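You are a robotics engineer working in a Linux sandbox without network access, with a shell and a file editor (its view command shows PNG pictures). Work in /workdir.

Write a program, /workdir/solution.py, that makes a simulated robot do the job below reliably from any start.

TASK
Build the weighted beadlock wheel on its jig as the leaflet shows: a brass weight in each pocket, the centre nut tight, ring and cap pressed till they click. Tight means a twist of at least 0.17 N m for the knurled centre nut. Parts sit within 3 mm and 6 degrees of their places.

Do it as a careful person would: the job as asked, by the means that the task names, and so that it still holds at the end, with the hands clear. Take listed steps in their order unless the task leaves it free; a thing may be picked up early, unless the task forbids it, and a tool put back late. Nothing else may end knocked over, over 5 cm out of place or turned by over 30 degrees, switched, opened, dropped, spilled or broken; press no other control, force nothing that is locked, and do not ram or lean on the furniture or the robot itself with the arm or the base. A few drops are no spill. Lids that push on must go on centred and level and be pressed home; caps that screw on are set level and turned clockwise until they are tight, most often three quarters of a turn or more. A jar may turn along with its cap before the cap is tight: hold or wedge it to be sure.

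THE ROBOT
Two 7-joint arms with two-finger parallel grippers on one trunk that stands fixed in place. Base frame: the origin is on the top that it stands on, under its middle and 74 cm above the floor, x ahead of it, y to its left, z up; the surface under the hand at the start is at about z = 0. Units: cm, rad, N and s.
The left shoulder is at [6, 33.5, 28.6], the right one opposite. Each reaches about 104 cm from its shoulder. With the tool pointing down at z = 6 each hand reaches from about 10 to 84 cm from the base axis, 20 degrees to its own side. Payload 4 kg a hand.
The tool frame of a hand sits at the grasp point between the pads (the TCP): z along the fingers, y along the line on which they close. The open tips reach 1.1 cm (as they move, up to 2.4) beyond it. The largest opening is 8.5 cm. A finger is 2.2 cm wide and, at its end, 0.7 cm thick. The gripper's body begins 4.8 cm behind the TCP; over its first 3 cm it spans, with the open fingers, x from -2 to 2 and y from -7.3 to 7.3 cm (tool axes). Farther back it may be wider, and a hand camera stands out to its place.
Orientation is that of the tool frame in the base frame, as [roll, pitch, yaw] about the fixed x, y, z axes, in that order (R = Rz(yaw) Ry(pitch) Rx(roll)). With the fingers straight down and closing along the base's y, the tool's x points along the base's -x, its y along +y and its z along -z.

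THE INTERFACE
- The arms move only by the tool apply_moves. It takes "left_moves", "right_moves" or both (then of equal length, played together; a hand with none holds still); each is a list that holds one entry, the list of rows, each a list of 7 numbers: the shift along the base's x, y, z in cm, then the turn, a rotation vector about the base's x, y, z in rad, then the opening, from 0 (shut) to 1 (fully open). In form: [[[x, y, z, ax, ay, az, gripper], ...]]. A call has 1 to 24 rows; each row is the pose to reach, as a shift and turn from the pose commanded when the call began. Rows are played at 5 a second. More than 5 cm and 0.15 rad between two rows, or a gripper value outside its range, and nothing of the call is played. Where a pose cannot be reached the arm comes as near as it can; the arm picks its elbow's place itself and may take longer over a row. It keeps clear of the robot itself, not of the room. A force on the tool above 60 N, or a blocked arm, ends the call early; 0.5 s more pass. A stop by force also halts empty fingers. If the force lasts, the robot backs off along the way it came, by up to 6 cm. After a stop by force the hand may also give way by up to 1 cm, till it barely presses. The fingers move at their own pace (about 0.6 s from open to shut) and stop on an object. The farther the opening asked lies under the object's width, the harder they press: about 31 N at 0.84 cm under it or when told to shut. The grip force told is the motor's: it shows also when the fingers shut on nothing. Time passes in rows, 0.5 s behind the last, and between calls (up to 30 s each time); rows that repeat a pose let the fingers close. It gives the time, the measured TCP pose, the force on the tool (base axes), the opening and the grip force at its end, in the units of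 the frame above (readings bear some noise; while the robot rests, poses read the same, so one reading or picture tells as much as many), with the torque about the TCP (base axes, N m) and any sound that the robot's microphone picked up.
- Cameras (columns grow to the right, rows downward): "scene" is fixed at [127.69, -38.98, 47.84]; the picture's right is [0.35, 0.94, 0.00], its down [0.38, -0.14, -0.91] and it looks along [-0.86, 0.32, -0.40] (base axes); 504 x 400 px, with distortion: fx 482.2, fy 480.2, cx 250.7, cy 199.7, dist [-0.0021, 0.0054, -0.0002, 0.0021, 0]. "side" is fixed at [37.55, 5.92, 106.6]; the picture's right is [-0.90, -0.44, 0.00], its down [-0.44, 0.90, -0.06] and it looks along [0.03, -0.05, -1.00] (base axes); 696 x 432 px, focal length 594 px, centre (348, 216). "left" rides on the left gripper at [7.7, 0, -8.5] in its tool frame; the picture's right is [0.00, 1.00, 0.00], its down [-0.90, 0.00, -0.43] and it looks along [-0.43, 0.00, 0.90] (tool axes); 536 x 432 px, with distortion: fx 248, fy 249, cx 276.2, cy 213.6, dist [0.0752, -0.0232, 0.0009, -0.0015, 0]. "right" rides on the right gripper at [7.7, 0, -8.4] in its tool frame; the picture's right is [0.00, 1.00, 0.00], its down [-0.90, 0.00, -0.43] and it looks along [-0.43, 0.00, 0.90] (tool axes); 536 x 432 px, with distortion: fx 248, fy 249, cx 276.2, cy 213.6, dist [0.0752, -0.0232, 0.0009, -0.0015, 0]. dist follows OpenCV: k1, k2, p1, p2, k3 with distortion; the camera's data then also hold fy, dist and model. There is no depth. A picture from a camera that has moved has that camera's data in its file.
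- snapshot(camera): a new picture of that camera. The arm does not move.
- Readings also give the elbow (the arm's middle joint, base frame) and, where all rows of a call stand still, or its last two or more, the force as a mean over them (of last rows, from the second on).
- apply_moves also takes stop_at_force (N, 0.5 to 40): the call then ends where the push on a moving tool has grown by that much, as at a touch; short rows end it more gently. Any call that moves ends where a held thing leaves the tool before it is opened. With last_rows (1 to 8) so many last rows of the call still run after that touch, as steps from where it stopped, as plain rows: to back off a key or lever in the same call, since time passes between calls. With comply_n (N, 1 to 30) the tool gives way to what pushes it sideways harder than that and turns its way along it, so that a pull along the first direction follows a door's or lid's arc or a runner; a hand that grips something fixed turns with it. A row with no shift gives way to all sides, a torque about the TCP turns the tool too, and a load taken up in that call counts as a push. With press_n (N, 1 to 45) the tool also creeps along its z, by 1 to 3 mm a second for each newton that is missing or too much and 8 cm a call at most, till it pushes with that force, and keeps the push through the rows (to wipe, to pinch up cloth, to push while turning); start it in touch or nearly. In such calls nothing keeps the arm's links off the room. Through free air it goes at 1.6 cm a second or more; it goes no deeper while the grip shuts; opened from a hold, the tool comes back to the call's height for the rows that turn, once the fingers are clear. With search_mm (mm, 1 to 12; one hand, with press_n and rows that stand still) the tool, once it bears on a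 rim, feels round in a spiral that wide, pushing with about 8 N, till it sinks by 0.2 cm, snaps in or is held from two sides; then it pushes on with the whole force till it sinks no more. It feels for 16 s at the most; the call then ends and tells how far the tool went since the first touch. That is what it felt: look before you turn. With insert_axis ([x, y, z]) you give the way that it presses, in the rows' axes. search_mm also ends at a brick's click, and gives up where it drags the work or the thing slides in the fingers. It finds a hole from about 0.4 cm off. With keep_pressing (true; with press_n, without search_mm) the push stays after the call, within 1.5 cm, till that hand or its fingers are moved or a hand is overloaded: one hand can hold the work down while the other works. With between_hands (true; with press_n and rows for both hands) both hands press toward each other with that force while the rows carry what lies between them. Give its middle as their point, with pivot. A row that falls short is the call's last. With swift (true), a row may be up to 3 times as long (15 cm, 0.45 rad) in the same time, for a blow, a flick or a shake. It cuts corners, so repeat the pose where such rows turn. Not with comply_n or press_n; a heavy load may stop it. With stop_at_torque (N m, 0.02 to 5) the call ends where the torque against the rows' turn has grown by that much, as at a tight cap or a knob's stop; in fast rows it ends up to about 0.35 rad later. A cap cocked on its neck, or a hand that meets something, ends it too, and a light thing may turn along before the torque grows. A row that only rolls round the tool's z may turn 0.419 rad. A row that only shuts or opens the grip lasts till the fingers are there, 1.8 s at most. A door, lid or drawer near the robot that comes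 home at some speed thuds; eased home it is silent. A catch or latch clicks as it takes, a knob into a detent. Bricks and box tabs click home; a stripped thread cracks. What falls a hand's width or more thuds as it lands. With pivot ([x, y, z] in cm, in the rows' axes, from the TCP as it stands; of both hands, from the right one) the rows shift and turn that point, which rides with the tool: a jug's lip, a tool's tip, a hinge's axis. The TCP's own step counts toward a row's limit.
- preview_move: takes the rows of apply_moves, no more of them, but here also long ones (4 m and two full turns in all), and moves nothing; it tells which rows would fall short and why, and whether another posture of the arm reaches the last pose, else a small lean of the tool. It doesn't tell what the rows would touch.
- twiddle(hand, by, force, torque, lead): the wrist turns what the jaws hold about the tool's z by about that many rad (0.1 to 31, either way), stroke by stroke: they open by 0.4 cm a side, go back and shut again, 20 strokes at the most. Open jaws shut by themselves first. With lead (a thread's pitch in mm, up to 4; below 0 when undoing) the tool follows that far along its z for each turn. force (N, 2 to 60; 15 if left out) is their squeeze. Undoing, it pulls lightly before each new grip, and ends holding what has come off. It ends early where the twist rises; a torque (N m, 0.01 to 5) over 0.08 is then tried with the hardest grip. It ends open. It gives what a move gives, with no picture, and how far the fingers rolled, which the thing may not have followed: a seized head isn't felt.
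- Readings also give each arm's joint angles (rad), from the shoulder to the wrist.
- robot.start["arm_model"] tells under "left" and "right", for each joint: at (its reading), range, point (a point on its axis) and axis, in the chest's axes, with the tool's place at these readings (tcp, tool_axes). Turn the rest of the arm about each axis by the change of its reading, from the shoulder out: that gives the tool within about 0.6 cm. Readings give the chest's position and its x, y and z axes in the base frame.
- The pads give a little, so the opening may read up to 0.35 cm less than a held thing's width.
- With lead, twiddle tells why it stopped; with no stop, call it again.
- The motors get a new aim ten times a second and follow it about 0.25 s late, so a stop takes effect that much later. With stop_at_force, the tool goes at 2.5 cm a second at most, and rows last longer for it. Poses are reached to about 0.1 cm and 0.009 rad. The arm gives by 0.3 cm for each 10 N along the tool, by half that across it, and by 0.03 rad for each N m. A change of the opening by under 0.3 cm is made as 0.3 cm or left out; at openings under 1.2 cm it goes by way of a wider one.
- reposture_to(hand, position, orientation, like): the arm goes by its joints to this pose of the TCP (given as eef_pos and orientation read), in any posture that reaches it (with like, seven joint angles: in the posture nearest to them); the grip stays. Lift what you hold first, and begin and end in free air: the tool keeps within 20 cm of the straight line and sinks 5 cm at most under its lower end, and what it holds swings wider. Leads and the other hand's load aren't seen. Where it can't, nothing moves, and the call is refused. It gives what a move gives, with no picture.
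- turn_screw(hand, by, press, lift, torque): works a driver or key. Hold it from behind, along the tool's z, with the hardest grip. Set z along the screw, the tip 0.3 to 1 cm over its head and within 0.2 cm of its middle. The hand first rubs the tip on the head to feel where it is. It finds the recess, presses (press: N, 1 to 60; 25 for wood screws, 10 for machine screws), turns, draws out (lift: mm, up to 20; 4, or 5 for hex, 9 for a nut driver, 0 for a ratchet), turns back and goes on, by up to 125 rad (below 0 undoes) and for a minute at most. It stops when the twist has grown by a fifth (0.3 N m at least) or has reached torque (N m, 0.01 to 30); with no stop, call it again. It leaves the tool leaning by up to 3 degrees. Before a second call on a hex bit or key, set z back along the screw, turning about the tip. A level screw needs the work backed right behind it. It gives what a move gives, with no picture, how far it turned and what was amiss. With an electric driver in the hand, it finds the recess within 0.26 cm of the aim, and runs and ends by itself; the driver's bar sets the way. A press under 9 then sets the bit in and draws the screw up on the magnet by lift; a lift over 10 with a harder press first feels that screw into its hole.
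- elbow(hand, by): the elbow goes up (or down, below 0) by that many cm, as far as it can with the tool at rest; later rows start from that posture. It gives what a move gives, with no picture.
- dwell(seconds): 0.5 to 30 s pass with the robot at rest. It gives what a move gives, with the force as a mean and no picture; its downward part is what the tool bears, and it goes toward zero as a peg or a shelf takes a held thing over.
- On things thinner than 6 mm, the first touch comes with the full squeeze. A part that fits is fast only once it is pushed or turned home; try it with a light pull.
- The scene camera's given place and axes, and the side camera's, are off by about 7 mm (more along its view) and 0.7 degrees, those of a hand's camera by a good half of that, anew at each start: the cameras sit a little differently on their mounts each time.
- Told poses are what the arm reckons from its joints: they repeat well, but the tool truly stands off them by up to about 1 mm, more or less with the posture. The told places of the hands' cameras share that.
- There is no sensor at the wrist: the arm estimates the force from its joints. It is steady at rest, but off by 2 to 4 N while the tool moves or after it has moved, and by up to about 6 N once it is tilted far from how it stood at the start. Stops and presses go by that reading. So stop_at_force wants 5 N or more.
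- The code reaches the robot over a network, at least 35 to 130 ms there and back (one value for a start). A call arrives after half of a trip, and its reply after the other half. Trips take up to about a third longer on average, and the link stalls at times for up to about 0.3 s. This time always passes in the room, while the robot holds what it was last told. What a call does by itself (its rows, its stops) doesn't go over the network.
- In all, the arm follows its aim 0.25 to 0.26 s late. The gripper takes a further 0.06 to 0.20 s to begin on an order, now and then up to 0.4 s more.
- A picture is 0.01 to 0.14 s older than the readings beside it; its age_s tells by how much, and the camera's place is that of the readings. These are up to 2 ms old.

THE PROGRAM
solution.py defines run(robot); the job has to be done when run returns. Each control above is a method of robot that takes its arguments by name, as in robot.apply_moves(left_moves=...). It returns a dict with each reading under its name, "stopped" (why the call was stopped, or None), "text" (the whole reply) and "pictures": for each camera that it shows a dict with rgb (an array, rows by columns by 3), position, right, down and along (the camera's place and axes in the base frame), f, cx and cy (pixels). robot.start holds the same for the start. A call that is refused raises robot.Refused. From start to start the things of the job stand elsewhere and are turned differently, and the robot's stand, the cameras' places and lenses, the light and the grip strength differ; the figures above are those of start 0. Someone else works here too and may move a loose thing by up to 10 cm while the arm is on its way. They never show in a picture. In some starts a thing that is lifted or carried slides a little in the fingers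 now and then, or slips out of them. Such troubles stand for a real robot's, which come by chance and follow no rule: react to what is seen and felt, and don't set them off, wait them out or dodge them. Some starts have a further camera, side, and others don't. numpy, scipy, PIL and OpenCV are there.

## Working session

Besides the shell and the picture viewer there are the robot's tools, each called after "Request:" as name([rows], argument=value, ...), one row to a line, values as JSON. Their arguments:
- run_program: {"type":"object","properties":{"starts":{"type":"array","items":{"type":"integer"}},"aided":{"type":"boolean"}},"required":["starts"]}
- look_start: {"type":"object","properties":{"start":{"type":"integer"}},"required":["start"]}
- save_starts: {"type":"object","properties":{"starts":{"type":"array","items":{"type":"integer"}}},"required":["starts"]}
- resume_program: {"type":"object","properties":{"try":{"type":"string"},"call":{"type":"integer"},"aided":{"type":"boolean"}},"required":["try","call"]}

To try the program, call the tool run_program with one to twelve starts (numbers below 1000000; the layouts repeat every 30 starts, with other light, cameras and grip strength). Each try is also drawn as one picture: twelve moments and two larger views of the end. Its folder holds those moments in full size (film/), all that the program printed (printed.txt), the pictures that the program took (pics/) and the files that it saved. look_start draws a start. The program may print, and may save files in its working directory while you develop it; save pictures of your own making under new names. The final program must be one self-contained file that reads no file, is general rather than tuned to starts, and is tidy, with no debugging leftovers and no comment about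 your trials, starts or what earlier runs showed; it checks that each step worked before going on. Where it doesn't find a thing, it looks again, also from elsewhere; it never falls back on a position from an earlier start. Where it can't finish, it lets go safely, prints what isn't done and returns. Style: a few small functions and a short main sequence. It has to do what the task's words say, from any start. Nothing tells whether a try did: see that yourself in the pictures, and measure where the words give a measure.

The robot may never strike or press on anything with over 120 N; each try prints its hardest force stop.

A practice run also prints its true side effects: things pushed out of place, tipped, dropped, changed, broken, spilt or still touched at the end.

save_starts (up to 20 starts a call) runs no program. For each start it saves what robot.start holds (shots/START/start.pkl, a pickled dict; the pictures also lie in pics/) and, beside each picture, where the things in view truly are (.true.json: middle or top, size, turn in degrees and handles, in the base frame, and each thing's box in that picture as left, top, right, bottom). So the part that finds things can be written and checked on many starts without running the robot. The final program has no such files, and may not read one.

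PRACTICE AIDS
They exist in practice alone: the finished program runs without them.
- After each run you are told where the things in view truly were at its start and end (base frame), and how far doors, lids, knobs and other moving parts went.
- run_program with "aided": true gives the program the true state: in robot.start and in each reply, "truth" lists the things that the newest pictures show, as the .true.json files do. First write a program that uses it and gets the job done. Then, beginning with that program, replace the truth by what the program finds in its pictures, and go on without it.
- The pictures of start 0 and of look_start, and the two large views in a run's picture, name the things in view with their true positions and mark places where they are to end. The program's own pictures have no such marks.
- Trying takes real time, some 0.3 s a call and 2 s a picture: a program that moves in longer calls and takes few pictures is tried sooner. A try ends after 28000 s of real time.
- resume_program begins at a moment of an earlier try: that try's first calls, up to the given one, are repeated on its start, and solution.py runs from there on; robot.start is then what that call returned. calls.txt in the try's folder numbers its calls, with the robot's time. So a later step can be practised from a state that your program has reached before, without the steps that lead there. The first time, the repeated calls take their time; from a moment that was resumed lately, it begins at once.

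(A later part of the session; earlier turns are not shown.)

```bash
cd /workdir && cat src/e_plan.py src/f_bench.py
```

```text
# ---------------------------------------------------------------- keeping clear

def hand_boxes(opening):
    """The hand as boxes that run on backward from their ends: x from, x to, |y| from, |y| to, z of the end."""
    half, tip = opening / 2, tip_reach(opening)
    return [(-1.1, 1.1, half, half + 0.7, tip), (-1.1, 1.1, half, half + 1.3, tip - 0.6),
            (-2, 2, half, half + 3, tip - 3.7), (-2, 2, 0, 7.3, -4.8), (-4.6, 4.6, 0, 4.6, -7.8),
            (0, 10, 0, 2.5, -6.5), (-6.5, 0, 0, 3, -12), (-9, 9, 0, 4.6, -17)]


def hand_gap(points, position, axes, boxes):
    x, y, z = np.moveaxis((points - position) @ axes, -1, 0)
    gaps = []
    for back, front, inner, outer, end in boxes:
        out = np.array([np.maximum(back - x, x - front), np.maximum(inner - abs(y), abs(y) - outer), z - end])
        gaps.append(np.linalg.norm(np.maximum(out, 0), axis=0) + np.minimum(out.max(0), 0))
    return np.min(gaps, 0)


def balls(points, radius):
    return np.c_[points, np.full(len(points), radius)]


def balls_of(thing):
    """A thing as small balls: x, y, z, radius."""
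    local = np.vstack([circle(radius, z, 0.3)[0] for inner, outer, bottom, top in thing.part.profile
                       for radius, z in [(r, top) for r in np.arange(outer, inner, -0.8)]
                       + [(outer, z) for z in np.arange(bottom, top, 0.7)]])
    return balls(thing.position + local @ thing.frame.T, 0)


def robot_balls():
    """The mast with its foot and plate, and the two arms' columns."""
    foot = np.vstack([circle(4.2, z, 0.6)[0] for z in (1, 2, 3.2)] + [circle(3.3, z, 0.6)[0] for z in (5, 7)])
    plate = np.array([[x, y, 9.5] for x in np.arange(-9, 6.6, 0.7) for y in np.linspace(-1.8, 1.8, 7)])
    pole = np.linspace([0, 0, 10], [-15, 0, 70], 40)
    columns = np.vstack([np.linspace([6, y, 0], [6, y, 22], 15) for y in (-33.2, 33.2)])
    return np.vstack([balls(foot, 1), balls(plate, 1.3), balls(pole, 2), balls(columns, 4.9)])


def scenery_balls(survey, jig):
    """The wooden pieces, and what stands tall as a slope that rises away from the jig like the leaflet."""
    cells = GRID[::4, ::4][survey.tall[::4, ::4]]
    toward = (jig - cells) / np.linalg.norm(jig - cells, axis=1, keepdims=True)
    depth = sum(survey.tall[cell(cells + toward * step)] for step in range(16))
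    pieces, count = ndimage.label(ndimage.binary_fill_holes(survey.wood))
    broad = ndimage.maximum(clearing(pieces > 0), pieces, np.arange(count + 1)) > 3.1
    tops = GRID + np.where(broad[pieces], BLOCK_TOP, REST_TOP - 0.3)[..., None] * UP
    wood = tops[::2, ::2][ndimage.binary_opening(pieces > 0, iterations=2)[::2, ::2]]
    return np.vstack([balls(cells + 1.7 * depth[:, None] * UP, 0.5), balls(wood - 0.3 * UP, 0.3)])


def links(arm, position, axes):
    """Shoulder, elbow and wrist for a pose of the hand, and how far the arm is from the end of its easy reach."""
    wrist = position - WRIST * axes[:, 2]
    span = np.linalg.norm(wrist - arm.shoulder)
    along, hinge = (wrist - arm.shoulder) / span, heading(arm.outward(wrist) + np.pi / 2)
    share = min((UPPER_ARM ** 2 - FOREARM ** 2 + span ** 2) / (2 * span), UPPER_ARM)
    elbow = arm.shoulder + share * along + np.sqrt(UPPER_ARM ** 2 - share ** 2) * np.cross(along, hinge)
    ahead = (elbow - arm.shoulder) @ heading(arm.outward(wrist))
    bend = np.cross(wrist - elbow, axes[:, 2])
    twist = np.arctan2(np.linalg.norm(np.cross(bend, hinge)), bend @ hinge)
    roll = np.arctan2(bend @ axes[:, 0], -bend @ axes[:, 1])
    kink = np.arctan2(np.linalg.norm(bend), (wrist - elbow) @ axes[:, 2])
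    walls = np.maximum(arm.edges - 8, position @ WALLS + 0.5) - wrist @ WALLS
    other = np.linalg.norm(wrist - arm.shoulder * [1, -1, 1]) - 13 - 12 * apart(axes[:, 2], UP)
    ease = (*walls, other, apart(wrist, arm.shoulder) - 25.6, 71.5 - span, ahead / 2 - 3, wrist[0] + 5,
            3.3 * (1.15 - twist), 6 * (1.85 - kink), 1.25 * (2.5 - abs(roll)))
    return (arm.shoulder, elbow, wrist), min(ease)


def link_points(joints):
    return np.vstack([np.linspace(a, b, 9)[1:] for a, b in zip(joints, joints[1:])])


def room(arm, position, axes, opening, obstacles, load=None, slack=0.0):
    """The least gap that hand, load and arm leave to table and obstacles, up to 3 cm; -9 if out of reach."""
    (joints, ease), boxes = links(arm, position, axes), hand_boxes(opening)
    if ease < -slack:
        return -9.0
    near = obstacles[apart(obstacles, position - 8 * axes[:, 2]) < 20]
    high = obstacles[(obstacles[:, 2] > 15) & (apart(obstacles, arm.shoulder) > 1)][::2]
    gaps = [hand_gap(near[:, :3], position, axes, boxes) - near[:, 3],
            cdist(link_points(joints), high[:, :3]) - high[:, 3] - 5,
            [2 * (position[2] + axes[2] @ [x, 0, box[4]]) - 0.3 for box in boxes[2:] for x in box[:2]]]
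    if load:
        body = balls_of(Thing(load.name, position + axes @ load.position, axes @ load.axis))[::5]
        gaps.append(cdist(body[:, :3], near[:, :3]) - near[:, 3])
    return min(np.min(gap, initial=3) for gap in gaps)


def sees(position, axes, thing, obstacles):
    """Whether nothing stands between the hand's camera and a thing."""
    ray, away = np.linspace(position + axes @ CAMERA, thing.middle, 50), apart(obstacles, thing.middle)
    high = obstacles[(obstacles[:, 2] > thing.middle[2] + 2) & (away > thing.part.radius + 0.2) & (away < 25)]
    return (cdist(ray, high[:, :3]) > high[:, 3] + 0.4).all()


def in_thirds(poses):
    """The poses with two more between each pair."""
    return poses[:1] + [(place + t * (next_place - place), axes + t * (next_axes - axes))
                        for (place, axes), (next_place, next_axes) in zip(poses, poses[1:]) for t in (1 / 3, 2 / 3, 1)]


def clear_route(arm, goal, obstacles, opening, origin=None):
    """The lowest route that keeps clear, but for where it leaves or nears a tight place; None if there is none."""
    def gap(pose):
        return room(arm, *pose, opening, obstacles, arm.load, slack)

    routes = [arm.route(goal, height, origin) for height in (0, 9, 12, 15, 19, 23, 28, 35)]
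    slack = max(1, 0.3 - links(arm, *routes[0][0])[1])
    first, last = gap(routes[0][0]), gap(routes[0][-1])
    for margin, poses in product((1.4, 0.8), routes):
        passed = in_thirds(poses)
        rising = 0.2 * np.arange(len(passed)) / 3 - 0.3
        needed = np.minimum(np.minimum(first + rising, last + rising[::-1]), margin)
        if all(gap(passed[i]) > needed[i] for i in np.argsort(np.arange(len(passed)) * 0.618 % 1)):
            return poses


# ---------------------------------------------------------------- the bench

class Bench:
    """The two arms and what is known of the table."""

    def __init__(self, robot):
        self.arms = [Arm(robot, 'left'), Arm(robot, 'right')]
        self.active, self.refused = self.arms[1], robot.Refused
        self.survey, self.jig, self.scenery = None, None, robot_balls()
        self.loose, self.built, self.fallen = [], [], []
        self.failed_grasps, self.in_hand, self.mishaps = [], None, set()  # the last two by the names of parts
        self.pockets, self.filled = np.arange(6) * np.pi / 3, np.zeros(6, bool)  # directions, and which hold a weight

    def other(self, arm):
        return self.arms[arm is self.arms[0]]

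    def serves_jig(self, arm):
        return 27.5 < apart(arm.shoulder, self.jig) < 66

    def wanted(self, name):
        return ORDER.count(name) - sum(thing.name == name for thing in self.built)

    def missing(self):
        return [name for name in dict.fromkeys(ORDER) if self.wanted(name) > 0]

    def parking(self, arm):
        """Out to the side where the mat goes on; else a wall may be there, and the arm points ahead."""
        return arm.drawn_in(0.7 * arm.side * bool(self.survey and self.survey.shows_mat(arm.station(34, 0.8, 0))))

    def obstacles(self, arm, but=()):
        idle = self.other(arm)
        place, yaw, _ = self.parking(idle)
        joints = *links(idle, place, tool_axes(yaw))[0], place + 3 * UP
        return np.vstack([self.scenery, balls(link_points(joints), 6), balls([idle.shoulder], 6.6)]
                         + [balls_of(thing) for thing in self.loose + self.built if thing not in but])

    def way(self, arm, *goal):
        """Poses that lead to a goal, if need be by stops with the hand upright or drawn in high; None if none do."""
        obstacles, opening = self.obstacles(arm), max(arm.opening, arm.asked)
        stops = [None, (at_height(arm.position, 14), arm.yaw, 0), arm.drawn_in(arm.outward(arm.position)),
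                 arm.drawn_in(arm.outward(goal[0])), (at_height(goal[0], 14), goal[1], 0), goal]

        @cache
        def way_to(stop):
            position, yaw, tilt = stops[stop]
            if room(arm, position, tool_axes(yaw, tilt), opening, obstacles, arm.load, slack=1) > 0:
                for before in range(stop):
                    begin = way_to(before) if before else []
                    if begin is not None and (end := clear_route(arm, stops[stop], obstacles, opening, stops[before])):
                        return begin + end
        return way_to(len(stops) - 1)

    def swing(self, arm, position, yaw, tilt):
        poses = self.way(arm, position, yaw, tilt)
        if not poses:
            raise Failed(f'the {arm.hand} arm found no way to {position.round()}')
        arrived = arm.play(poses[1:])
        if arrived or np.linalg.norm(arm.position - poses[0][0]) > 5:
            arm.trail = poses
        if not arrived:
            arm.retrace()
            raise Failed(f'the {arm.hand} arm was held up on its way')

    def park(self, arm):
        if np.linalg.norm(arm.position - self.parking(arm)[0]) > 2:
            arm.asked = 4.0
            self.swing(arm, *self.parking(arm))

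    def travel(self, arm, position, yaw, tilt=0.0):
        self.park(self.other(arm))
        self.active = arm
        self.swing(arm, position, yaw, tilt)

    def overview(self, shift=0.0):
        """Views from high up, farther out only where the nearer ones show the mat."""
        views = []
        for arm in self.active, self.other(self.active):
            for radius, swing, turns in STATIONS:
                place = arm.station(radius, swing, 33)
                if len(turns) == 3 or Survey(views, heights=[0]).shows_mat(place):
                    for turn in turns:
                        self.travel(arm, place, arm.outward(place) + turn + shift)
                        views.append(arm.look())
        return views

    def take_stock(self, views):
        self.survey = Survey(views)
        if self.jig is None:
            self.jig = self.survey.candidates('jig', 1, [])[0].position
            self.built = [Thing('jig', self.jig)]
        self.scenery = np.vstack([robot_balls(), scenery_balls(self.survey, self.jig)])
        for arm in self.arms:
            arm.edges = self.survey.edges
        self.loose = []
        for name in 'tyre', 'hub', 'disc', 'ring', 'cap', 'plate', 'inner rim', 'outer rim', 'nut', 'weight':
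            self.loose += self.survey.candidates(name, self.wanted(name), self.loose + self.built)

    def calibrate(self, arm):
        obstacles, views = self.obstacles(arm), []
        for turn in (-2.2, -0.75, 0.75, 2.2):
            yaw = arm.outward(self.jig) + turn
            for back, aside, z in ((0, 0, 11), (6, 5 * np.sign(turn), 15)):
                places = [self.jig + tool_axes(yaw) @ [-back, -aside, -z - more] + away * heading(yaw - turn)
                          for more in (0, 3, 6, 10) for away in (0, 3, 6, 9)]
                for place in [p for p in places if room(arm, p, tool_axes(yaw), arm.opening, obstacles) > 1.5][:1]:
                    self.travel(arm, place, yaw)
                    views.append(arm.look())
        arm.mount, arm.jig, error = calibrate(arm, views, self.jig)
        if error > 0.5:
            raise Failed('the jig was not found')

    def prepare(self):
        """Surveys the table and calibrates both hand cameras on the jig."""
        for arm in sorted(self.arms, key=lambda arm: -arm.side * arm.position[1]):
            arm.asked = 4.0
            arm.unfold()
            arm.play(arm.route(self.parking(arm), height=33))
        views = self.overview()
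        self.take_stock(views)
        for arm in self.active, self.other(self.active):
            self.calibrate(arm)
        self.jig = self.built[0].position = self.active.jig
        self.take_stock([view.correct(view.arm.mount) for view in views])

    def viewpoint(self, thing, arms, turn):
        """A free pose from which a thing shows well, the wrist turned about as asked."""
        options = [(6 * abs(tilt) + 0.3 * distance + 2 * abs(t - turn) + self.bother(arm, thing),
                    arm, arm.outward(thing.position) + t, tilt, distance)
                   for arm in arms for t in np.arange(-2.4, 2.5, 0.3) for tilt in (0, -0.25, 0.25, -0.5, 0.5)
                   for distance in (6, 10, 14, 19, 25)]
        obstacles = {arm: self.obstacles(arm) for arm in arms}
        for wanted, (_, arm, yaw, tilt, distance) in product((True, False), sorted(options, key=lambda o: o[0])):
            axes = tool_axes(yaw, tilt)
            place = at_height(thing.middle, 3) - axes @ [1, 0, distance]
            if sees(place, axes, thing, obstacles[arm]) == wanted and room(arm, place, axes, 4, obstacles[arm]) > 1.5:
                if self.way(arm, place, yaw, tilt):
                    return arm, place, yaw, tilt
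        raise Failed(f'the {thing.name} is out of reach')

    def bother(self, arm, thing):
        """A cost for changing arms and for reaching over to the other arm's side."""
        return 0.5 * (arm is not self.active) + 0.1 * max(-arm.side * thing.position[1] - 12, 0)

    def close_views(self, thing):
        arm, views = self.viewpoint(thing, self.arms, 0)[0], []
        for turn in (-1.2, 1.2) if wrap(arm.yaw - arm.outward(arm.position)) < 0 else (1.2, -1.2):
            arm.asked = 4.0
            self.travel(*self.viewpoint(thing, [arm], turn))
            views.append(arm.look())
        return views

    def plausible(self, thing):
        """Other parts mimic a part on the wheel, and a weight on the disc, so there it has to fit well."""
        away, discs = apart(thing.middle, self.jig), [other.position for other in self.loose if other.name == 'disc']
        if thing.name == 'weight' and any(apart(disc, thing.middle) < 2.8 for disc in discs):
            return bool(thing.upright and thing.ground > 0.5 and thing.quality > SURE)
        if thing.name == 'weight' and thing.on_wheel:
            return bool(thing.ground > 5.5 and thing.quality > SURE + 0.05)
        if thing.name in TOPPLING and away < 3 and not self.wanted('disc'):
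            return bool(thing.on_wheel and away < 0.4 and thing.quality > SURE)
        return bool(thing.quality > FOUND)

    def inspect(self, guess):
        """Looks closely at a likely place, and corrects what is known of it and of its neighbours."""
        views = self.close_views(guess)
        thing = recognise(guess, views, self.jig, self.mishaps)
        if (self.mishaps or thing.quality < SURE) and not (thing.on_wheel and thing.name in TOPPLING):
            odd = recognise_odd(thing if thing.quality > FOUND else guess, views)
            thing = odd if odd.quality > max(SURE, 1.2 * thing.quality) else thing
        self.loose.remove(guess)
        for i, other in enumerate(self.loose):
            if other.name == thing.name != guess.name:
                self.loose[i] = Thing(guess.name, other.position)
            elif apart(other.position, guess.position) < 6 + other.part.radius:
                better = recognise(other, views, self.jig, self.mishaps)
                self.loose[i] = better if self.plausible(better) and better.name == other.name else other
        if not self.plausible(thing):
            return None
        self.loose.append(thing)
        if thing.name == 'disc' and not self.weights_on(thing):
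            weight = sweep(Thing('weight', thing.position + 0.7 * UP), views, FLAT, (2.4, 2.4))
            weight = refine(weight, views, FLAT)
            self.loose += [weight] * self.plausible(weight)
        return thing

    def weights_on(self, thing, margin=0.0):
        return [other for other in self.loose
                if other.name == 'weight' and apart(other.middle, thing.position) < thing.part.radius + margin]

    def awkwardness(self, thing):
        """What lies on the wheel goes first; what is by the mast or on its side is left till there is more room."""
        return 9 * max(16 - apart(thing.position, [0, 0]), 0) + 99 * (not thing.upright) - 999 * thing.on_wheel \
            + self.bother(self.active, thing) - self.active.side * thing.position[1]

    def find(self, name):
        """A part's exact pose; where it is not at its likely places, the table is surveyed again."""
        spare, self.fallen = self.fallen, []
        for shift in (0.3, -0.3, 0.15, None):
            while (guesses := [thing for thing in self.loose if thing.name == name]) or spare:
                if not guesses:
                    self.loose.append(spare.pop(0))
                elif (thing := self.inspect(min(guesses, key=self.awkwardness))) and thing.name == name:
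                    return thing
            if shift:
                self.take_stock(self.overview(shift))
                spare = self.survey.candidates(name, 2, self.loose + self.built)
        raise Stuck(f'the {name} was not found')
```

```bash
cd /workdir && cat src/g_handle.py src/h_build.py
```

```text
# ---------------------------------------------------------------- picking up and putting down

def corner(tilt, x):
    """How far the lower corner of a leaning finger lies under the point x of its tip."""
    return 1.1 * abs(np.sin(tilt)) - x * np.sin(tilt)


def leeway(height, tilt, x):
    """How far a leaning finger may reach past a point till its corner is so much lower than the point."""
    return (height - corner(tilt, x)) / np.cos(tilt)


def setting(name, upright_tilt):
    """The hand's tilt for setting a part down, and how many quarter turns it then lacks to be upright."""
    if name not in TOPPLING and abs(upright_tilt) > 2:
        return -1.15, 1  # on its edge and a little beyond, so that it sinks over face up
    least, most = RIGHTING.get(name, (0, -0.7, 0.7))[1:]
    for quarters in 0, 1, -1, 2:
        tilt = wrap(upright_tilt + quarters * np.pi / 2)
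        if abs(np.clip(tilt, least, most) - tilt) < (0.24 if name == 'weight' else 0.03):
            return np.clip(tilt, least, most), abs(quarters)
    raise Failed(f'the {name} cannot be set down')


@dataclass
class Grasp:
    arm: Arm
    yaw: float
    tilt: float
    offset: float  # of the part from the pads' middle
    side: int      # on which side of the fingers a part lies that is gripped by its wall
    gap: float     # by which the fingers open wider than the part

    @property
    def axes(self):
        return tool_axes(self.yaw, self.tilt)

    def is_plain(self, bench, thing):
        """Whether the thing can go to the jig in this grip."""
        return thing.upright and not self.tilt and not self.offset and bench.serves_jig(self.arm)

    def resembles(self, yaw, tilt, offset):
        difference = np.outer([tilt, offset], heading(yaw)) - np.outer([self.tilt, self.offset], heading(self.yaw))
        return abs(np.sin(yaw - self.yaw)) < 0.2 and abs(difference).max() < 0.17

    def upright_tilt(self, thing):
        """The tilt at which the hand would hold the thing upright."""
        return self.tilt - np.arctan2(thing.axis @ heading(self.yaw), thing.axis[2])

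    def by_ends(self, thing):
        return abs(thing.axis @ self.axes[:, 1]) > 0.9

    def width(self, thing):
        if thing.upturned:
            return 2 * thing.part.radius
        return thing.part.height if self.by_ends(thing) else thing.part.width

    def contact(self, thing):
        """A point of the thing, and where the pads take it: across them, and how far in from their tips."""
        part, tilt = thing.part, self.upright_tilt(thing)
        if thing.upright or thing.leaning:
            x = self.offset + 0.7 * np.clip(tilt / 0.5, -1, 1)
            tippy = thing.name == 'ring' and (thing.leaning or thing.ground > REST_TOP - 0.4)
            height = max(part.tip, part.floor + corner(tilt, x))
            return thing.position + thing.axis * height, x, tippy * (0.35 if thing.leaning else 0.2)
        if self.by_ends(thing):
            x = self.offset + 0.7 * np.clip(self.tilt / 0.5, -1, 1)
            return thing.middle, x, leeway(part.radius - 0.12, self.tilt, x)
        if thing.name not in TOPPLING:
            return at_height(thing.position, thing.ground), 0.95, leeway(0, self.tilt, 0.95)
        hold = RIGHTING[thing.name][0] + self.offset
        point, (tilt, quarters) = thing.position + thing.axis * hold, setting(thing.name, tilt)
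        xs = np.zeros(1) if quarters and thing.name == 'hub' else np.linspace(-0.7, 0.7, 29)
        later = (hold - part.floor, part.radius - 0.1, part.height - hold - 0.1)[quarters]
        depths = np.minimum(leeway(point[2] - thing.ground - 0.1, self.tilt, xs), leeway(later, tilt, xs))
        return point, xs[depths.argmax()], min(depths.max(), 0.6)

    def position(self, thing):
        """Where the TCP goes so that the pads cover the thing and their lower corners stay clear."""
        point, x, depth = self.contact(thing)
        return point - self.axes @ [x, self.side * thing.part.wall, tip_reach(self.width(thing)) - depth]

    def hover(self, thing):
        return backed_off(self.position(thing), self.axes, 4)

    def room(self, thing, obstacles):
        """The least gap with the fingers open, shut and on their way in."""
        place, width, least = self.position(thing), self.width(thing), 3
        for position, opening in (place, width + self.gap), (place, width), (self.hover(thing), width + self.gap):
            if least > TIGHT:
                least = min(least, room(self.arm, position, self.axes, opening, obstacles))
        return least


def hand_poses(arm, thing):
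    """The ways to take a thing, as yaw, tilt, offset and cost; plain ones are cheapest."""
    direction, lean = np.arctan2(thing.axis[1], thing.axis[0]), np.arccos(np.clip(thing.axis[2], -1, 1))
    yaws = [(arm.outward(thing.position) + turn, 0.4 * abs(turn)) for turn in np.arange(-23, 24) * 0.13]
    if thing.upright:
        ways = [(0, 0, 0)] + [(tilt, 0, 4 + 10 * abs(tilt)) for tilt in (-0.2, 0.2, -0.35, 0.35, -0.5, 0.5, 0.62)]
        ways += [(0, -0.55, 3.85), (0, 0.55, 3.85)] * (thing.name == 'weight')
    elif thing.leaning:
        return [(direction + np.pi * back + turn, (-1) ** back * share * lean, 0, 9 * abs(turn) - 5 * share)
                for back, turn, share in product((0, 1), (0, -0.25, 0.25), (1, 0.5, 0))]
    elif not thing.upturned:
        along = [(0, 0.62, 0, 0.6), (1, -0.95, 0, 1)] + [(1, -0.75, 0, 0.8)] * (thing.name == 'weight')
        along += [(back, tilt, offset, 10 + 5 * abs(tilt) + offset) for back in (0, 1) for tilt in (0, -0.3, 0.3)
                  for offset in ((0.4, 0.9) if thing.name == 'hub' else [0])]
        across = [*product([0], (0, -0.5, 0.5, -0.9, 0.9)), *product((-0.5, -0.25, 0.25, 0.5), [0])]
        return [(direction + np.pi * back, *way) for back, *way in along] + [
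            (direction + turn, tilt, offset, 14 + 1.5 * abs(offset) + 4 * abs(tilt))
            for turn in (-np.pi / 2, np.pi / 2) for tilt, offset in across if thing.name != 'hub']
    elif thing.name not in TOPPLING:
        ways = [(0.7, 0, 0)]
    else:
        ways = [(tilt, 0, 10 * (abs(tilt) < 0.6)) for tilt in (-0.95, 0.62, 0, -0.35, 0.35)]
    return [(yaw, tilt, offset, cost + more) for (yaw, cost), (tilt, offset, more) in product(yaws, ways)]


def grasps(bench, thing):
    """All grasps of a thing with their costs; one like those that just failed is dearer."""
    for arm in bench.arms:
        base = bench.bother(arm, thing) + 4 * (not bench.serves_jig(arm))
        for (yaw, tilt, offset, cost), side in product(hand_poses(arm, thing), (1, -1) if thing.part.wall else (1,)):
            alike = sum(grasp.resembles(yaw, tilt, offset) for grasp in bench.failed_grasps)
            yield base + cost + 5 * alike, arm, yaw, tilt, offset, side


def clear_grasps(bench, thing, dearest=np.inf, without=(), least=0.05):
    """The grasps that leave room, the best first; one that leaves little counts as dearer."""
    obstacles = {arm: bench.obstacles(arm, but=[thing, *without]) for arm in bench.arms}
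    if thing.leaning:
        obstacles = {arm: points[points[:, 2] > REST_TOP] for arm, points in obstacles.items()}
    queue = [(cost + 2 * (1.1 - gap), i, gap, False, option) for i, (cost, *option) in enumerate(grasps(bench, thing))
             for gap in (1.1, 0.6)]
    heapify(queue)
    while queue and queue[0][0] < dearest:
        cost, i, gap, checked, option = heappop(queue)
        grasp = Grasp(*option, gap)
        if checked:
            yield grasp
        elif (free := grasp.room(thing, obstacles[grasp.arm])) > least:
            blind = not sees(grasp.hover(thing), grasp.axes, thing, obstacles[grasp.arm])
            heappush(queue, (cost + 2 * blind + 2 * max(1 - free, 0) + 20 * max(0.35 - free, 0), i, gap, True, option))


def plan_grasp(bench, thing, least=0.05):
    return next((grasp for grasp in islice(clear_grasps(bench, thing, least=least), 40)
                 if bench.way(grasp.arm, grasp.hover(thing), grasp.yaw, grasp.tilt)), None)


def last_look(bench, arm, thing):
    """The thing's place as the hand that hovers over it sees it."""
    if not sees(arm.position, arm.axes, thing, bench.obstacles(arm)):
        return thing
    views = [arm.look()]
    seen = refine(sweep(thing, views, FLAT, (0.25, 0.25)), views, FLAT)
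    if seen.quality < 0.4 * thing.quality:
        raise Failed(f'the {thing.name} has moved')
    return seen


def pick(bench, thing, grasp):
    arm, axes, width = grasp.arm, grasp.axes, grasp.width(thing)
    arm.asked, bench.in_hand = width + grasp.gap, thing.name
    bench.failed_grasps.append(grasp)
    bench.travel(arm, grasp.hover(thing), grasp.yaw, grasp.tilt)
    seen = last_look(bench, arm, thing)
    place = grasp.position(seen)
    arm.line(backed_off(place, axes, 2), axes)
    if arm.feel(place, axes, 0.4):
        arm.settle(place, axes)
    elif np.linalg.norm(arm.position - place) > 0.2 + 0.2 * thing.leaning:
        arm.back_off(5)
        raise Failed(f'the fingers met something beside the {thing.name}')
    arm.open_to(0)
    if abs(arm.opening - width + 0.05) > 0.3:
        arm.let_go()
        arm.back_off(5)
        raise Dropped(f'the fingers missed the {thing.name}')
    bench.failed_grasps.clear()
    arm.take_in(seen)
    arm.load.position[1] += grasp.side * thing.part.wall - arm.load.middle[1]
    arm.sighted = sighting(arm)
    bench.loose.remove(thing)
    away = apart(seen.middle, bench.jig)
    under_tyre = not bench.wanted('tyre') and away < PARTS['tyre'].radius + thing.part.radius + 0.8
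    if under_tyre and not thing.on_wheel:
        arm.line(arm.position + at_height((seen.middle - bench.jig) * 1.5 / away, 1), step=0.5)
    arm.back_off(4 if grasp.tilt else 6.5)


def sighting(arm):
    """How well the load shows at each of SLIDES across the fingers."""
    return ndimage.gaussian_filter1d(match(arm.held, [arm.look()], SLIDES[:, None] * arm.axes[:, 0]), 1)


def check_load(arm):
    """Makes sure that the load still sits in the fingers as it did when they took it."""
    scores, first = sighting(arm), SLIDES[np.argmax(arm.sighted * (abs(SLIDES) < 0.21))]
    if scores[abs(SLIDES - first) < 0.11].max() < 0.86 * scores.max():
        raise Failed(f'the {arm.load.name} has slid in the fingers')


def upright_tilt(arm):
    return np.arctan2(-arm.load.axis[0], -arm.load.axis[2])


def free_spots(bench, radius, shun):
    """Places on the bare mat that an arm which serves the jig reaches from above, the nearest first."""
    spots = GRID[::8, ::8][clearing(bench.survey.mat & bench.survey.table)[::8, ::8] > radius + 2.5]
    spots = spots[apart(spots, bench.jig) > radius + 9]
    for thing in bench.loose:
        spots = spots[apart(spots, thing.middle) > radius + max(thing.part.radius, thing.part.height / 2) + 3]
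    for place in shun:
        spots = spots[apart(spots, place) > radius + 10]
    reach = [apart(spots, arm.shoulder) for arm in bench.arms if bench.serves_jig(arm)]
    spots = spots[np.any([(r > 28 + radius) & (r < 66) for r in reach], 0) & (spots[:, 0] > 15)]
    return spots[np.argsort(apart(spots, bench.active.position) + apart(spots, bench.jig))]


def plan_put_down(bench, arm, shun):
    """A free place and a pose of the hand that sets the load down there, as nearly upright as may be."""
    load, obstacles, above = arm.load, bench.obstacles(arm), max(arm.load.part.height + 2, 5) * UP
    tilt, quarters = (0, 1) if abs(load.axis[1]) > 0.9 else setting(load.name, upright_tilt(arm))
    for spot, turn in product(free_spots(bench, load.part.radius, shun), sorted(np.arange(-2.4, 2.5, 0.4), key=abs)):
        yaw = arm.outward(spot) + turn
        axes = tool_axes(yaw, tilt)
        thing = Thing(load.name, spot, axes @ load.axis)
        thing = Thing(load.name, spot - UP * thing.ground, thing.axis)
        place = thing.position - axes @ load.position
        if all(room(arm, position, axes, arm.opening + 1, obstacles) > 1.5 for position in (place, place + above)):
            if not quarters or load.name not in TOPPLING:
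                thing, quarters = Thing(load.name, spot - 2.5 * quarters * heading(yaw)), 0
            if any(clear_grasps(bench, thing, 9 if quarters else 3.5)) and bench.way(arm, place + above, yaw, tilt):
                return thing, place, above, yaw, tilt
    raise Failed(f'there is no free place for the {load.name}')


def put_down(bench, arm, shun=()):
    thing, place, above, yaw, tilt = plan_put_down(bench, arm, shun)
    bench.travel(arm, place + above, yaw, tilt)
    for z, step in (1.2, 0.4), (-0.6, 0.15), (-0.6, 0.15):
        if arm.position[2] > place[2] + 0.15:
            arm.feel(place + z * UP, tool_axes(yaw, tilt), step)
    arm.let_go()
    bench.loose.append(thing)
    arm.line(place + above, step=2)


def fetch(bench, name):
    """Takes a part upright in a plain grip; one that allows no such grip is first moved to a free place."""
    for _ in range(8):
        thing = bench.find(name)
        if grasp := get_at(bench, thing):
            pick(bench, thing, grasp)
            if grasp.is_plain(bench, thing):
                return grasp.arm
            put_down(bench, grasp.arm)
    raise Failed(f'the {name} could not be brought into a good grip')


def roll_out(bench, hub):
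    """Rolls the lying hub under the shut fingertips toward the freer side; tells whether there was room to."""
    across, top = np.arctan2(hub.axis[0], -hub.axis[1]), hub.position + 0.9 * hub.axis + (1.2 + tip_reach(0)) * UP
    others = bench.obstacles(bench.active, but=[hub])[:, :3]
    free, way = max((cdist([hub.bulk + 3 * side * heading(across)], others).min(), side) for side in (1, -1))
    start, end = top + np.outer([-0.7, 2.8], way * heading(across))
    for arm, yaw in product((bench.active, bench.other(bench.active)), (across, across + np.pi)):
        axes, obstacles = tool_axes(yaw), bench.obstacles(arm, but=[hub])
        if free > 1.8 and all(room(arm, place, axes, 0, obstacles) > 0 for place in (start, end)):
            if bench.way(arm, start + 4 * UP, yaw, 0):
                arm.asked = 0
                bench.travel(arm, start + 4 * UP, yaw)
                arm.feel(start - 0.4 * UP, axes)
                arm.line(at_height(end, arm.position[2]), axes, 0.3, press_n=7)
                arm.back_off(5)
                bench.failed_grasps.clear()
                return True
    return False


def get_at(bench, thing):
    """A grasp for a thing; None if it, or another thing that was in the way, has first been moved."""
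    burdened = thing.name == 'disc' and bench.weights_on(thing)
    grasp = None if burdened else plan_grasp(bench, thing)
    if thing.name == 'hub' and not thing.upright and (bench.failed_grasps or not grasp) and roll_out(bench, thing):
        return None
    if grasp:
        return grasp
    near = [other for other in bench.loose if other is not thing and apart(other.position, thing.position) < 16]
    near.sort(key=lambda other: apart(other.position, thing.position) - other.part.radius)
    if any(clear_grasps(bench, thing, without=near)) and any(move_aside(bench, other) for other in near):
        return None
    if not burdened and (grasp := plan_grasp(bench, thing, least=TIGHT)):
        return grasp
    raise Failed(f'the {thing.name} cannot be gripped where it is')


def move_aside(bench, guess, plan=plan_grasp):
    """Tells whether the place is clear now."""
    thing = bench.inspect(guess) if guess in bench.loose else None
    grasp = thing and plan(bench, thing)
    if grasp:
        pick(bench, thing, grasp)
        put_down(bench, grasp.arm, shun=[thing.position])
    return bool(grasp or not thing)


# ---------------------------------------------------------------- building

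def probes():
    """Aims round a point, the nearest first."""
    rings = [radius * heading(np.arange(count) * 2 * np.pi / count * stride)
             for radius, count, stride in ((0, 2, 1), (0.12, 7, 3), (0.23, 11, 4), (0.34, 13, 5))]
    return np.vstack(rings)


def bring_over(bench, arm, target, yaws):
    """Carries the load upright to stand just over a point; gives the tool's axes there."""
    obstacles, tilt = bench.obstacles(arm), upright_tilt(arm)
    hover = at_height(target, max(target[2] + 1.5, SHAFT_TOP + 1.2))

    def pose(point, yaw):
        return point - tool_axes(yaw, tilt) @ arm.load.position, tool_axes(yaw, tilt)
    yaw = max(yaws, key=lambda yaw: min(room(arm, *pose(hover, yaw), arm.opening + 1, obstacles), 0.3))
    bench.travel(arm, pose(hover, yaw)[0], yaw, tilt)
    check_load(arm)
    if any(arm.feel(*pose(target, yaw), 0.4) for _ in range(3)):
        arm.settle(*pose(target, yaw))
        return tool_axes(yaw, tilt)
    raise Failed(f'something was in the way of the {arm.load.name}')


def lower(arm, target, axes):
    """Lowers the load to a point; where it is held up, it taps round for the opening."""
    for i, probe in enumerate(probes()):
        place = target + probe - axes @ arm.load.position
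        if i:
            arm.line(at_height(place, arm.position[2] + 0.3), axes)
        arm.feel(place - 0.1 * UP, axes, 0.2)
        if arm.over(target) < arm.load.part.slack:
            return
    raise Failed(f'the {arm.load.name} did not go down to its seat')


def release(bench, arm, gap=0.9):
    bench.built.append(arm.held)
    arm.let_go(gap)
    arm.rise_to(15)


def round_yaws(arm):
    return arm.outward(arm.jig) + np.array([0, 0.8, -0.8, 1.6, -1.6])


def set_on(bench, arm):
    """Threads the load over the shaft and down to its seat."""
    axes = bring_over(bench, arm, at_height(arm.jig, SHAFT_TOP + 0.45), round_yaws(arm))
    lower(arm, at_height(arm.jig, arm.load.part.seat), axes)
    if arm.feel(arm.position - 1.2 * UP, axes, 0.15):
        raise Stuck(f'nothing on the jig bears the {arm.load.name}')


def fit_plain(bench, arm):
    set_on(bench, arm)
    release(bench, arm)


def fit_hub(bench, arm):
    """Turns the hub on the socket under a light push till its hex foot drops in."""
    seat = at_height(arm.jig, arm.load.part.seat)
    axes = bring_over(bench, arm, seat + 1.3 * UP, round_yaws(arm))
    for i, probe in enumerate(probes()[1:9]):
        arm.settle(seat + probe + 1.2 * UP - axes @ arm.load.position, axes)
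        arm.feel(seat + probe + 0.3 * UP - axes @ arm.load.position, axes, 0.1)
        if arm.over(seat) > 0.5:
            turns = Rotation.from_rotvec(np.linspace(0.05, 1.2, 23)[:, None] * UP * (-1) ** i).as_matrix() @ axes
            arm.play([(at_height(seat + probe - turned @ arm.load.position, arm.position[2]), turned)
                      for turned in turns], press_n=10, stop_at_torque=0.3)
            axes = tool_axes(arm.yaw, upright_tilt(arm))
        if 0.15 < arm.over(seat) < 0.6:
            arm.press(10)
        if arm.over(seat) < 0.25:
            return release(bench, arm)
    raise Failed('the hub did not go into its socket')


def pocket(arm, angle, z):
    return at_height(arm.jig, z) + 1.55 * heading(angle)


def look_down(bench, arm, z=13):
    """A view from straight over the jig."""
    obstacles = bench.obstacles(arm)
    for yaw in sorted(arm.outward(arm.jig) + np.arange(-2.4, 2.5, 0.2), key=lambda yaw: abs(wrap(yaw - arm.yaw))):
        place = at_height(arm.jig, z) - 7.7 * heading(yaw)
        if room(arm, place, tool_axes(yaw), arm.opening, obstacles) > 1.5:
            bench.travel(arm, place, yaw)
            return arm.look()
    raise Failed('the jig cannot be seen from above')


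def read_pockets(bench, arm):
    """Finds how the inner rim is turned and which of its pockets hold a weight."""
    view = look_down(bench, arm)
    edge, _ = circle(0.55, 0, 0.1)
    angles = bench.pockets + np.linspace(-np.pi / 6, np.pi / 6, 121)[:, None]
    strengths = []
    for z in (5.8, 6.6):
        centres = pocket(arm, angles, z)[:, :, None]
        pixels = view.project(centres + edge)
        normals = pixels - view.project(centres)
        strength = contrast(view, pixels, normals / np.linalg.norm(normals, axis=-1, keepdims=True))
        strengths.append((strength / (strength + 3 * EDGE)).mean(-1))
    bench.pockets = angles[ndimage.gaussian_filter1d(np.max(strengths, 0).mean(1), 2).argmax()]
    tops = view.project(pocket(arm, bench.pockets, 6.6)[:, None] + 0.7 * edge)
    brass, glare = (view.sample(view.colours[colour], tops).mean(1) for colour in ('brass', 'glare'))
    bench.filled = brass + glare * bench.filled > 0.2
    bench.built = [thing for thing in bench.built if thing.name != 'weight']
    bench.built += [Thing('weight', pocket(arm, angle, 4.4)) for angle in bench.pockets[bench.filled]]


def fit_inner_rim(bench, arm):
    fit_plain(bench, arm)
    read_pockets(bench, arm)


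def fit_weight(bench, arm):
    """Sets a weight part way into an empty pocket, the fingers to either side of the shaft, and lets it drop."""
    index = bench.filled.argmin()
    angle = bench.pockets[index]
    axes = bring_over(bench, arm, pocket(arm, angle, 6.25), [angle, angle + np.pi])
    lower(arm, pocket(arm, angle, 5.35), axes)
    release(bench, arm, 0.6)
    bench.filled[index] = True
    read_pockets(bench, arm)
    if not bench.filled[index]:
        raise Dropped('a weight did not stay in its pocket')


def fit_ring(bench, arm):
    """Lays the ring on and presses it home with the fingertips."""
    fit_plain(bench, arm)
    arm.open_to(4.5)
    for turn, force in ((0, 23), (1.5, 28), (-0.8, 35), (0.7, 42)):
        axes = tool_axes(arm.outward(arm.jig) + turn)
        arm.line(at_height(arm.jig, 12.4), axes)
        arm.feel(at_height(arm.jig, 10.9), axes, 0.15)
        arm.press(force)
        arm.rise_to(14)
        if arm.clicked:
            return
    bench.built.pop()
    raise Stuck('the ring did not click')


def fit_nut(bench, arm):
    """Runs the nut down its thread, then tightens it twice over."""
    set_on(bench, arm)
    nut, lowest, arm.load, tight = arm.held, arm.position[2] - 0.75, None, 0
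    for _ in range(9):
        arm.reading = arm.robot.twiddle(hand=arm.hand, by=12.5, lead=1.25, force=15, torque=0.25 + 0.04 * tight)
        tight, gone = tight + arm.told('rose to the torque'), arm.told('nothing')
        arm.open_to(3.6)
        if gone or tight == 2:
            break
        arm.line(at_height(arm.jig, max(arm.position[2], lowest)), tool_axes(arm.yaw))
    arm.rise_to(15)
    if not tight:
        raise Dropped('the nut fell off the shaft') if gone else Stuck('the nut did not come tight')
    bench.built.append(nut)


def fit_cap(bench, arm):
    seat = at_height(arm.jig, arm.load.part.seat)
    axes = bring_over(bench, arm, seat + 0.8 * UP, round_yaws(arm))
    for i, probe in enumerate(probes()[1:9]):
        place = seat + probe - axes @ arm.load.position
        arm.settle(place + 0.7 * UP, axes)
        arm.feel(place - 0.3 * UP, axes, 0.15)
        arm.press(min(16 + 4 * i, 32))
        if arm.clicked:
            return release(bench, arm)
    raise Failed('the cap did not click')


FITTING = {'hub': fit_hub, 'inner rim': fit_inner_rim, 'weight': fit_weight,
           'ring': fit_ring, 'nut': fit_nut, 'cap': fit_cap}


def clear_jig(bench):
    while weights := bench.weights_on(bench.built[0], margin=0.3):
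        move_aside(bench, weights[0], plan=get_at)


def build(bench, name):
    if bench.wanted(name):
        FITTING.get(name, fit_plain)(bench, fetch(bench, name))


def look_on_jig(bench, arm, name):
    """A part that fell by the jig may have landed in its place, or on top of the wheel."""
    guess = Thing(name, at_height(bench.jig, PARTS[name].seat))
    if name != 'weight':
        bench.fallen = [guess]
    else:
        bench.loose.append(guess)
        if not bench.inspect(guess):
            read_pockets(bench, arm)


def recover(bench, trouble):
    """After a step that failed: puts down what a hand holds, and looks for what fell."""
    arm = bench.active
    bench.mishaps.add(bench.in_hand)
    if arm.load:
        arm.rise_to(arm.position[2] + SHAFT_TOP + 1 - arm.held.position[2])
        put_down(bench, arm)
    place = arm.position
    if not bench.way(arm, *bench.parking(arm)):
        arm.retrace()
    if isinstance(trouble, Dropped):
        arm.feel(at_height(arm.position, max(arm.position[2], 15)), step=0.5)
        bench.take_stock(bench.overview())
        if apart(place, bench.jig) < 9:
            look_on_jig(bench, arm, bench.missing()[0])


def persist(bench, step, *arguments):
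    trouble = None
    for _ in range(7):
        try:
            if trouble:
                print(f'Trying again, as {trouble}.')
                recover(bench, trouble)
            return step(bench, *arguments)
        except (Failed, bench.refused) as failure:
            trouble = failure
    raise Stuck(trouble)


def withdraw(bench):
    """Empties the hands and takes them clear of the work."""
    for arm in bench.active, bench.other(bench.active):
        with suppress(Failed, bench.refused):
            if arm.load:
                recover(bench, None)
        with suppress(Failed, bench.refused):
            if arm.load:
                arm.feel(at_height(arm.position, 2), step=0.4)
                arm.let_go()
            arm.rise_to(15)
            bench.park(arm)


def run(robot):
    bench = Bench(robot)
    try:
        persist(bench, Bench.prepare)
        persist(bench, clear_jig)
        while missing := bench.missing():
            persist(bench, build, missing[0])
        print('The wheel is built.')
    except (Stuck, robot.Refused) as trouble:
        print(f'Stopped, as {trouble}. Not done: {", ".join(bench.missing())}.')
    withdraw(bench)
```

```bash
cd /workdir && cat dev.py | head -80; cat t_v.py; cat t_r.py; cat ed.py; cat mk_ex.py; cat ex_b.py; cat dev_hook.py
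```

```text
import pickle,glob,sys,time,types,numpy as np,cv2
from tr import truth
np.set_printoptions(precision=2,suppress=True,linewidth=200)
for f in sorted(glob.glob('src/*.py')): exec(compile(open(f).read(),f,'exec'))
NM={'hex hub':'hub','brass disc':'disc','inner rim':'inner rim','trail tyre':'tyre','retaining plate':'plate','spoked outer rim':'outer rim','brass weight':'weight','beadlock ring':'ring','knurled centre nut':'nut','hub cap':'cap','leaflet':'leaflet','weight block':'block','ring rest':'rest'}
def put(arm,pos,axes,opening):
    h=arm.hand; arm.reading={h+'_eef_pos':list(pos),h+'_orientation':list(Rotation.from_matrix(axes).as_euler('xyz')),h+'_opening':opening,h+'_joint angles':[0]*7,'text':''}
    arm.reading[h+'_joint angles'][6]=-arm.side*wrap(arm.yaw-arm.outward(pos-31*axes[:,2]))
def fake_bench():
    return Bench(types.SimpleNamespace(Refused=KeyError,start={'left_opening':4,'right_opening':4}))
class Run:
    def __init__(s,d):
        s.D=pickle.load(open(d+'/views.pkl','rb')); s.B=fake_bench(); s.A={a.hand:a for a in s.B.arms}; s.L=s.D['views']
        for h,a in s.A.items(): a.mount=s.D['mount'][h]; a.jig=s.D['jig'][h]
        s.T=[(NM[t['name']],np.array(t['centre']),t) for t in truth(int(d.split('start')[-1])%30)]
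    def view(s,i):
        e=s.L[i]; a=s.A[e['hand']]; put(a,*e['pose']); v=View(dict(e['pic'],rgb=cv2.imdecode(e['jpg'],1)),a); v.truth=e['truth']; v.tag=e['tag']; v.index=i; return v
    def views(s,tag): return [s.view(i) for i,e in enumerate(s.L) if e['tag']==tag]
    def tags(s): return list(dict.fromkeys(e['tag'] for e in s.L))
def draw(view,things,zoom=4,half=45,centre=None,raw=False):
    c=view.project(things[0].middle if centre is None else centre); M=np.array([[zoom,0,zoom*(half-c[0])],[0,zoom,zoom*(half-c[1])]],float)
    im=cv2.warpAffine(np.clip(255*(view.rgb/255.)**0.75,0,255).astype(np.uint8),M,(int(2*half*zoom),)*2,flags=cv2.INTER_CUBIC)[:,:,::-1].copy()
    for t in ([] if raw else things):
        for u in view.project(t.position+outline(t,view)[0]):
            p=((u-c+half)*zoom).round().astype(int)
            if (p>=0).all() and (p<im.shape[0]-1).all(): im[p[1]:p[1]+2,p[0]:p[0]+2]=(255,0,255)
    return im
def sheet(ims,n,f='pics/a.png'):
    ims=list(ims)+[ims[0]*0]*(-len(ims)%n); cv2.imwrite(f,np.vstack([np.hstack(ims[i:i+n]) for i in range(0,len(ims),n)]))
import sys
exec(open('dev.py').read())
R=Run('runs/'+sys.argv[1]); ims=[]
for i in sys.argv[2:]:
    v=R.view(int(i)); ims.append(np.clip(255*(v.rgb/255.)**0.75,0,255).astype(np.uint8)[:,:,::-1].copy())
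sheet(ims,3)
exec(open('dev.py').read())
def test(d,pat,odd=True,lim=99):
    R=Run('runs/'+d); jig=R.A['left'].jig
    for tag in [t for t in R.tags() if t.startswith('close '+pat)][:lim]:
        w=tag.split(); name=' '.join(w[1:-4]); p=np.array([float(x) for x in w[-3:]]); V=R.views(tag)[:2]
        g=Thing(name,p); t0=time.time(); u=recognise(g,V,jig); o=recognise_odd(u if u.quality>FOUND else g,V) if odd else u
        f=lambda t:f"{t.name} {t.middle} ax{t.axis} q{t.quality:.2f} c{crispness(t,V):.2f}"
        print(d,w[-4],f(u),'|',f(o),round(time.time()-t0))
if __name__=='__main__':
    for a in sys.argv[1:]: test(*a.split(':'))
def sub(f,a,b,n=1):
    f='src/'+f+'.py' if '.' not in f else f
    s=open(f).read(); assert s.count(a)>=1,(f,a); open(f,'w').write(s.replace(a,b) if n==0 else s.replace(a,b,n))
def between(f,a,b,new):
    f='src/'+f+'.py' if '.' not in f else f
    s=open(f).read(); i=s.index(a); j=s.index(b,i) if b else len(s); open(f,'w').write(s[:i]+new+s[j:])
"""mk_ex.py RUN file: solution.py = src + hook + state of that run + experiment(bench) from file"""
import sys,glob,pickle,base64,os
run,f=sys.argv[1:3]; D=pickle.load(open(run+'/views.pkl','rb'))
S=dict(mount={h:list(map(float,m)) for h,m in D['mount'].items()},jig={h:list(map(float,m)) for h,m in D['jig'].items()})
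s=''.join(open(x).read() for x in sorted(glob.glob('src/*.py')))+open('dev_hook.py').read()
s+=f"\nSTATE={S!r}\nMAPB={base64.b64encode(open(run+'/map.npz','rb').read())!r}\nCHECK={D.get('checks',{}).get(int(sys.argv[3])) if len(sys.argv)>3 else None!r}\n"+'''
def _run(robot):
    import io,base64
    b=Bench(robot); b.survey=Survey.__new__(Survey); M=dict(np.load(io.BytesIO(base64.b64decode(MAPB)))); Survey.wood=property(lambda s,f=Survey.wood.fget:f(s) if hasattr(s,'layers') else M['wood']); b.survey.__dict__.update({k:M[k] for k in('mat','tall','table')})
    for a in b.arms: a.mount=np.array(STATE['mount'][a.hand]); a.jig=np.array(STATE['jig'][a.hand])
    b.jig=b.arms[0].jig; b.built=[Thing('jig',b.jig)]; b.scenery=np.vstack([robot_balls(),scenery_balls(b.survey,b.jig)])
    if CHECK:
        mk=lambda L:[Thing(n,np.array(p),np.array(a),q) for n,p,a,q in L]
        b.loose,b.built,b.pockets,b.filled=mk(CHECK['loose']),mk(CHECK['built']),np.array(CHECK['pockets']),np.array(CHECK['filled']); b.active=b.arms[CHECK['active']]
    experiment(b)
'''+open(f).read()
open('solution.py','w').write(s)

def experiment(b):
    for a in b.arms: a.edges=b.survey.edges
    b.mishaps.add('hub'); persist(b,build,'hub'); withdraw(b)

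import sys,pickle,traceback,time
NM={'hex hub':'hub','brass disc':'disc','inner rim':'inner rim','trail tyre':'tyre','retaining plate':'plate','spoked outer rim':'outer rim','brass weight':'weight','beadlock ring':'ring','knurled centre nut':'nut','hub cap':'cap','leaflet':'leaflet','weight block':'block','ring rest':'rest'}
LOG=[]; TAG=['']; ST=dict(t=0,calls=0,truth=None,bench=None)
_print=print
def print(*a): _print(f"[{ST['t']:.0f}s c{ST['calls']} v{len(LOG)}]",*a)
def _look(self):
    r=self.robot.snapshot(camera=self.hand); p=dict(r['pictures'][self.hand]); v=View(p,self); ST['truth']=r.get('truth')
    LOG.append(dict(tag=TAG[0],hand=self.hand,jpg=cv2.imencode('.png',p['rgb'])[1],pic={k:x for k,x in p.items() if k!='rgb'},pose=v.hand,truth=r.get('truth'),time=ST['t'],load=self.load and (self.load.name,self.load.position.copy(),self.load.axis.copy())))
    return v
Arm.look=_look
STD=('time_s','hardest press','stops so far','left_','right_','chest','left joints allow','right joints allow')
class Timed:
    def __init__(s,r): s._r=r; s.start=r.start; s.Refused=r.Refused; s.t0=time.time()
    def __getattr__(s,n):
        f=getattr(s._r,n)
        def g(**k):
            ST['calls']+=1; r=f(**k); ST['t']=r.get('time_s',ST['t'])
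            if n!='snapshot':
                h=k.get('hand') or ('left' if 'left_moves' in k else 'right')
                ex=[l.replace('the force on the tool changed by as much as was asked','F').replace('stopped in ','').replace(' (right hand)','').replace(' (left hand)','').replace('tool went since the first touch','went').split('; the commanded pose')[0][:230] for l in r['text'].split('\n') if l and not l.startswith(STD)]
                if ex or 'press_n' in k: print('    ~',n if n!='apply_moves' else '',h[0],{a:b for a,b in k.items() if not a.endswith('moves') and a not in('hand','stop_at_force')} or '',r[h+'_eef_pos'],'F',r[h+'_wrist_force'],ex,r[h+'_joint angles'] if 'reach' in r['text'] else '')
                q=r[h+'_joint angles']
                if q[1]<0.0 or abs(q[0])>1.7: print('    ~ POSTURE',h,q,r[h+'_eef_pos'])
            return r
        return g
def terr(t):
    if not ST['truth'] or t is None: return ''
    c=[x for x in ST['truth'] if NM[x['name']]==t.name]
    if not c: return 'notruth'
    x=min(c,key=lambda x:np.linalg.norm(x['centre']-t.middle)); return f"err{t.middle-x['centre']}"+(f" T{x['tilt']}" if x['tilt'] else '')
def sh(t): return 'None' if t is None else f"{t.name}{t.position}"+('' if t.axis[2]>.999 else f" ax{t.axis}")+f" q{t.quality:.2f}"
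def hook(owner,name,before=None,after=None,tag=None):
    f=owner[name] if isinstance(owner,dict) else getattr(owner,name)
    def g(*a,**k):
        old=TAG[0]
        if tag: TAG[0]=tag(*a)
        if before: print(before(*a))
        try: r=f(*a,**k)
        finally: TAG[0]=old
        if after: print(after(r,*a))
        return r
    if isinstance(owner,dict): owner[name]=g
    else: setattr(owner,name,g)
G=globals()
hook(Bench,'overview',tag=lambda *a:'survey' if not LOG else f'survey{len(LOG)}')
hook(Bench,'take_stock',after=lambda r,b,v:'stock '+' '.join(f"{t.name}{t.position[:2].round()}{t.quality:.2f}" for t in b.loose))
hook(Bench,'calibrate',tag=lambda *a:'cal',after=lambda r,b,a:f"cal {a.hand} {a.mount*[1,1,1,57,57,57]} {a.jig}")
hook(Bench,'inspect',tag=lambda b,g:f'close {g.name} {len(LOG)} {g.position[0]:.2f} {g.position[1]:.2f} {g.position[2]:.2f}',after=lambda r,b,g:f"  inspect {g.name}{g.position[:2]} -> {sh(r)} {terr(r)}")
hook(G,'pick',tag=lambda b,t,g:f'hover {t.name}',after=lambda r,b,t,g:f"  picked {g.arm.hand} rel{wrap(g.yaw-g.arm.outward(t.position)):.1f} tilt{g.tilt} off{g.offset} gap{g.gap} o{g.arm.opening} load {sh(g.arm.load)}")
hook(G,'sighting',tag=lambda a:f'inhand {a.load.name}',after=lambda r,a:f"  sight {SLIDES[r.argmax()]:.2f} q{r.max():.2f} {terr(a.held)} o{a.opening}")
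hook(G,'put_down',after=lambda r,b,a,*k:f"  put down {sh(b.loose[-1])}")
hook(G,'lower',after=lambda r,a,t,*k:f"  lower {a.held.position-t}")
hook(G,'read_pockets',tag=lambda *a:'pockets',after=lambda r,b,a:f"  pockets phase {np.degrees(b.pockets[0]):.1f} filled {b.filled*1} true "+str([x['yaw']%60 for x in ST['truth'] or [] if x['name']=='inner rim']))
_init=Bench.__init__
def _i(s,r): _init(s,r); ST['bench']=s
Bench.__init__=_i
_run=run
def run(robot):
    sys.stdout=open('log.txt','w',buffering=1); np.set_printoptions(precision=2,suppress=True,linewidth=200)
    r=Timed(robot)
    try: _run(r)
    except Exception: print(traceback.format_exc())
    b=ST['bench']; pickle.dump(dict(views=LOG,checks=CHECKS,mount={a.hand:a.mount for a in b.arms},jig={a.hand:a.jig for a in b.arms}),open('views.pkl','wb'))
    if b.survey: S=b.survey; np.savez_compressed('map.npz',mat=S.mat,tall=S.tall,table=S.table,wood=S.wood)
    print('wall',round(time.time()-r.t0),'cpu',round(time.process_time()),'MB',__import__('resource').getrusage(0).ru_maxrss//1024)
CHECKS={}
def _chk(b,n):
    L=lambda T:[(t.name,t.position.tolist(),t.axis.tolist(),float(t.quality)) for t in T]
    CHECKS[ST['calls']]=dict(loose=L(b.loose),built=L(b.built),pockets=b.pockets.tolist(),filled=b.filled.tolist(),active=b.arms.index(b.active))
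    return f'== {n}'
hook(G,'build',before=_chk)
hook(G,'roll_out',after=lambda r,b,h:f"  roll_out {r}")
```

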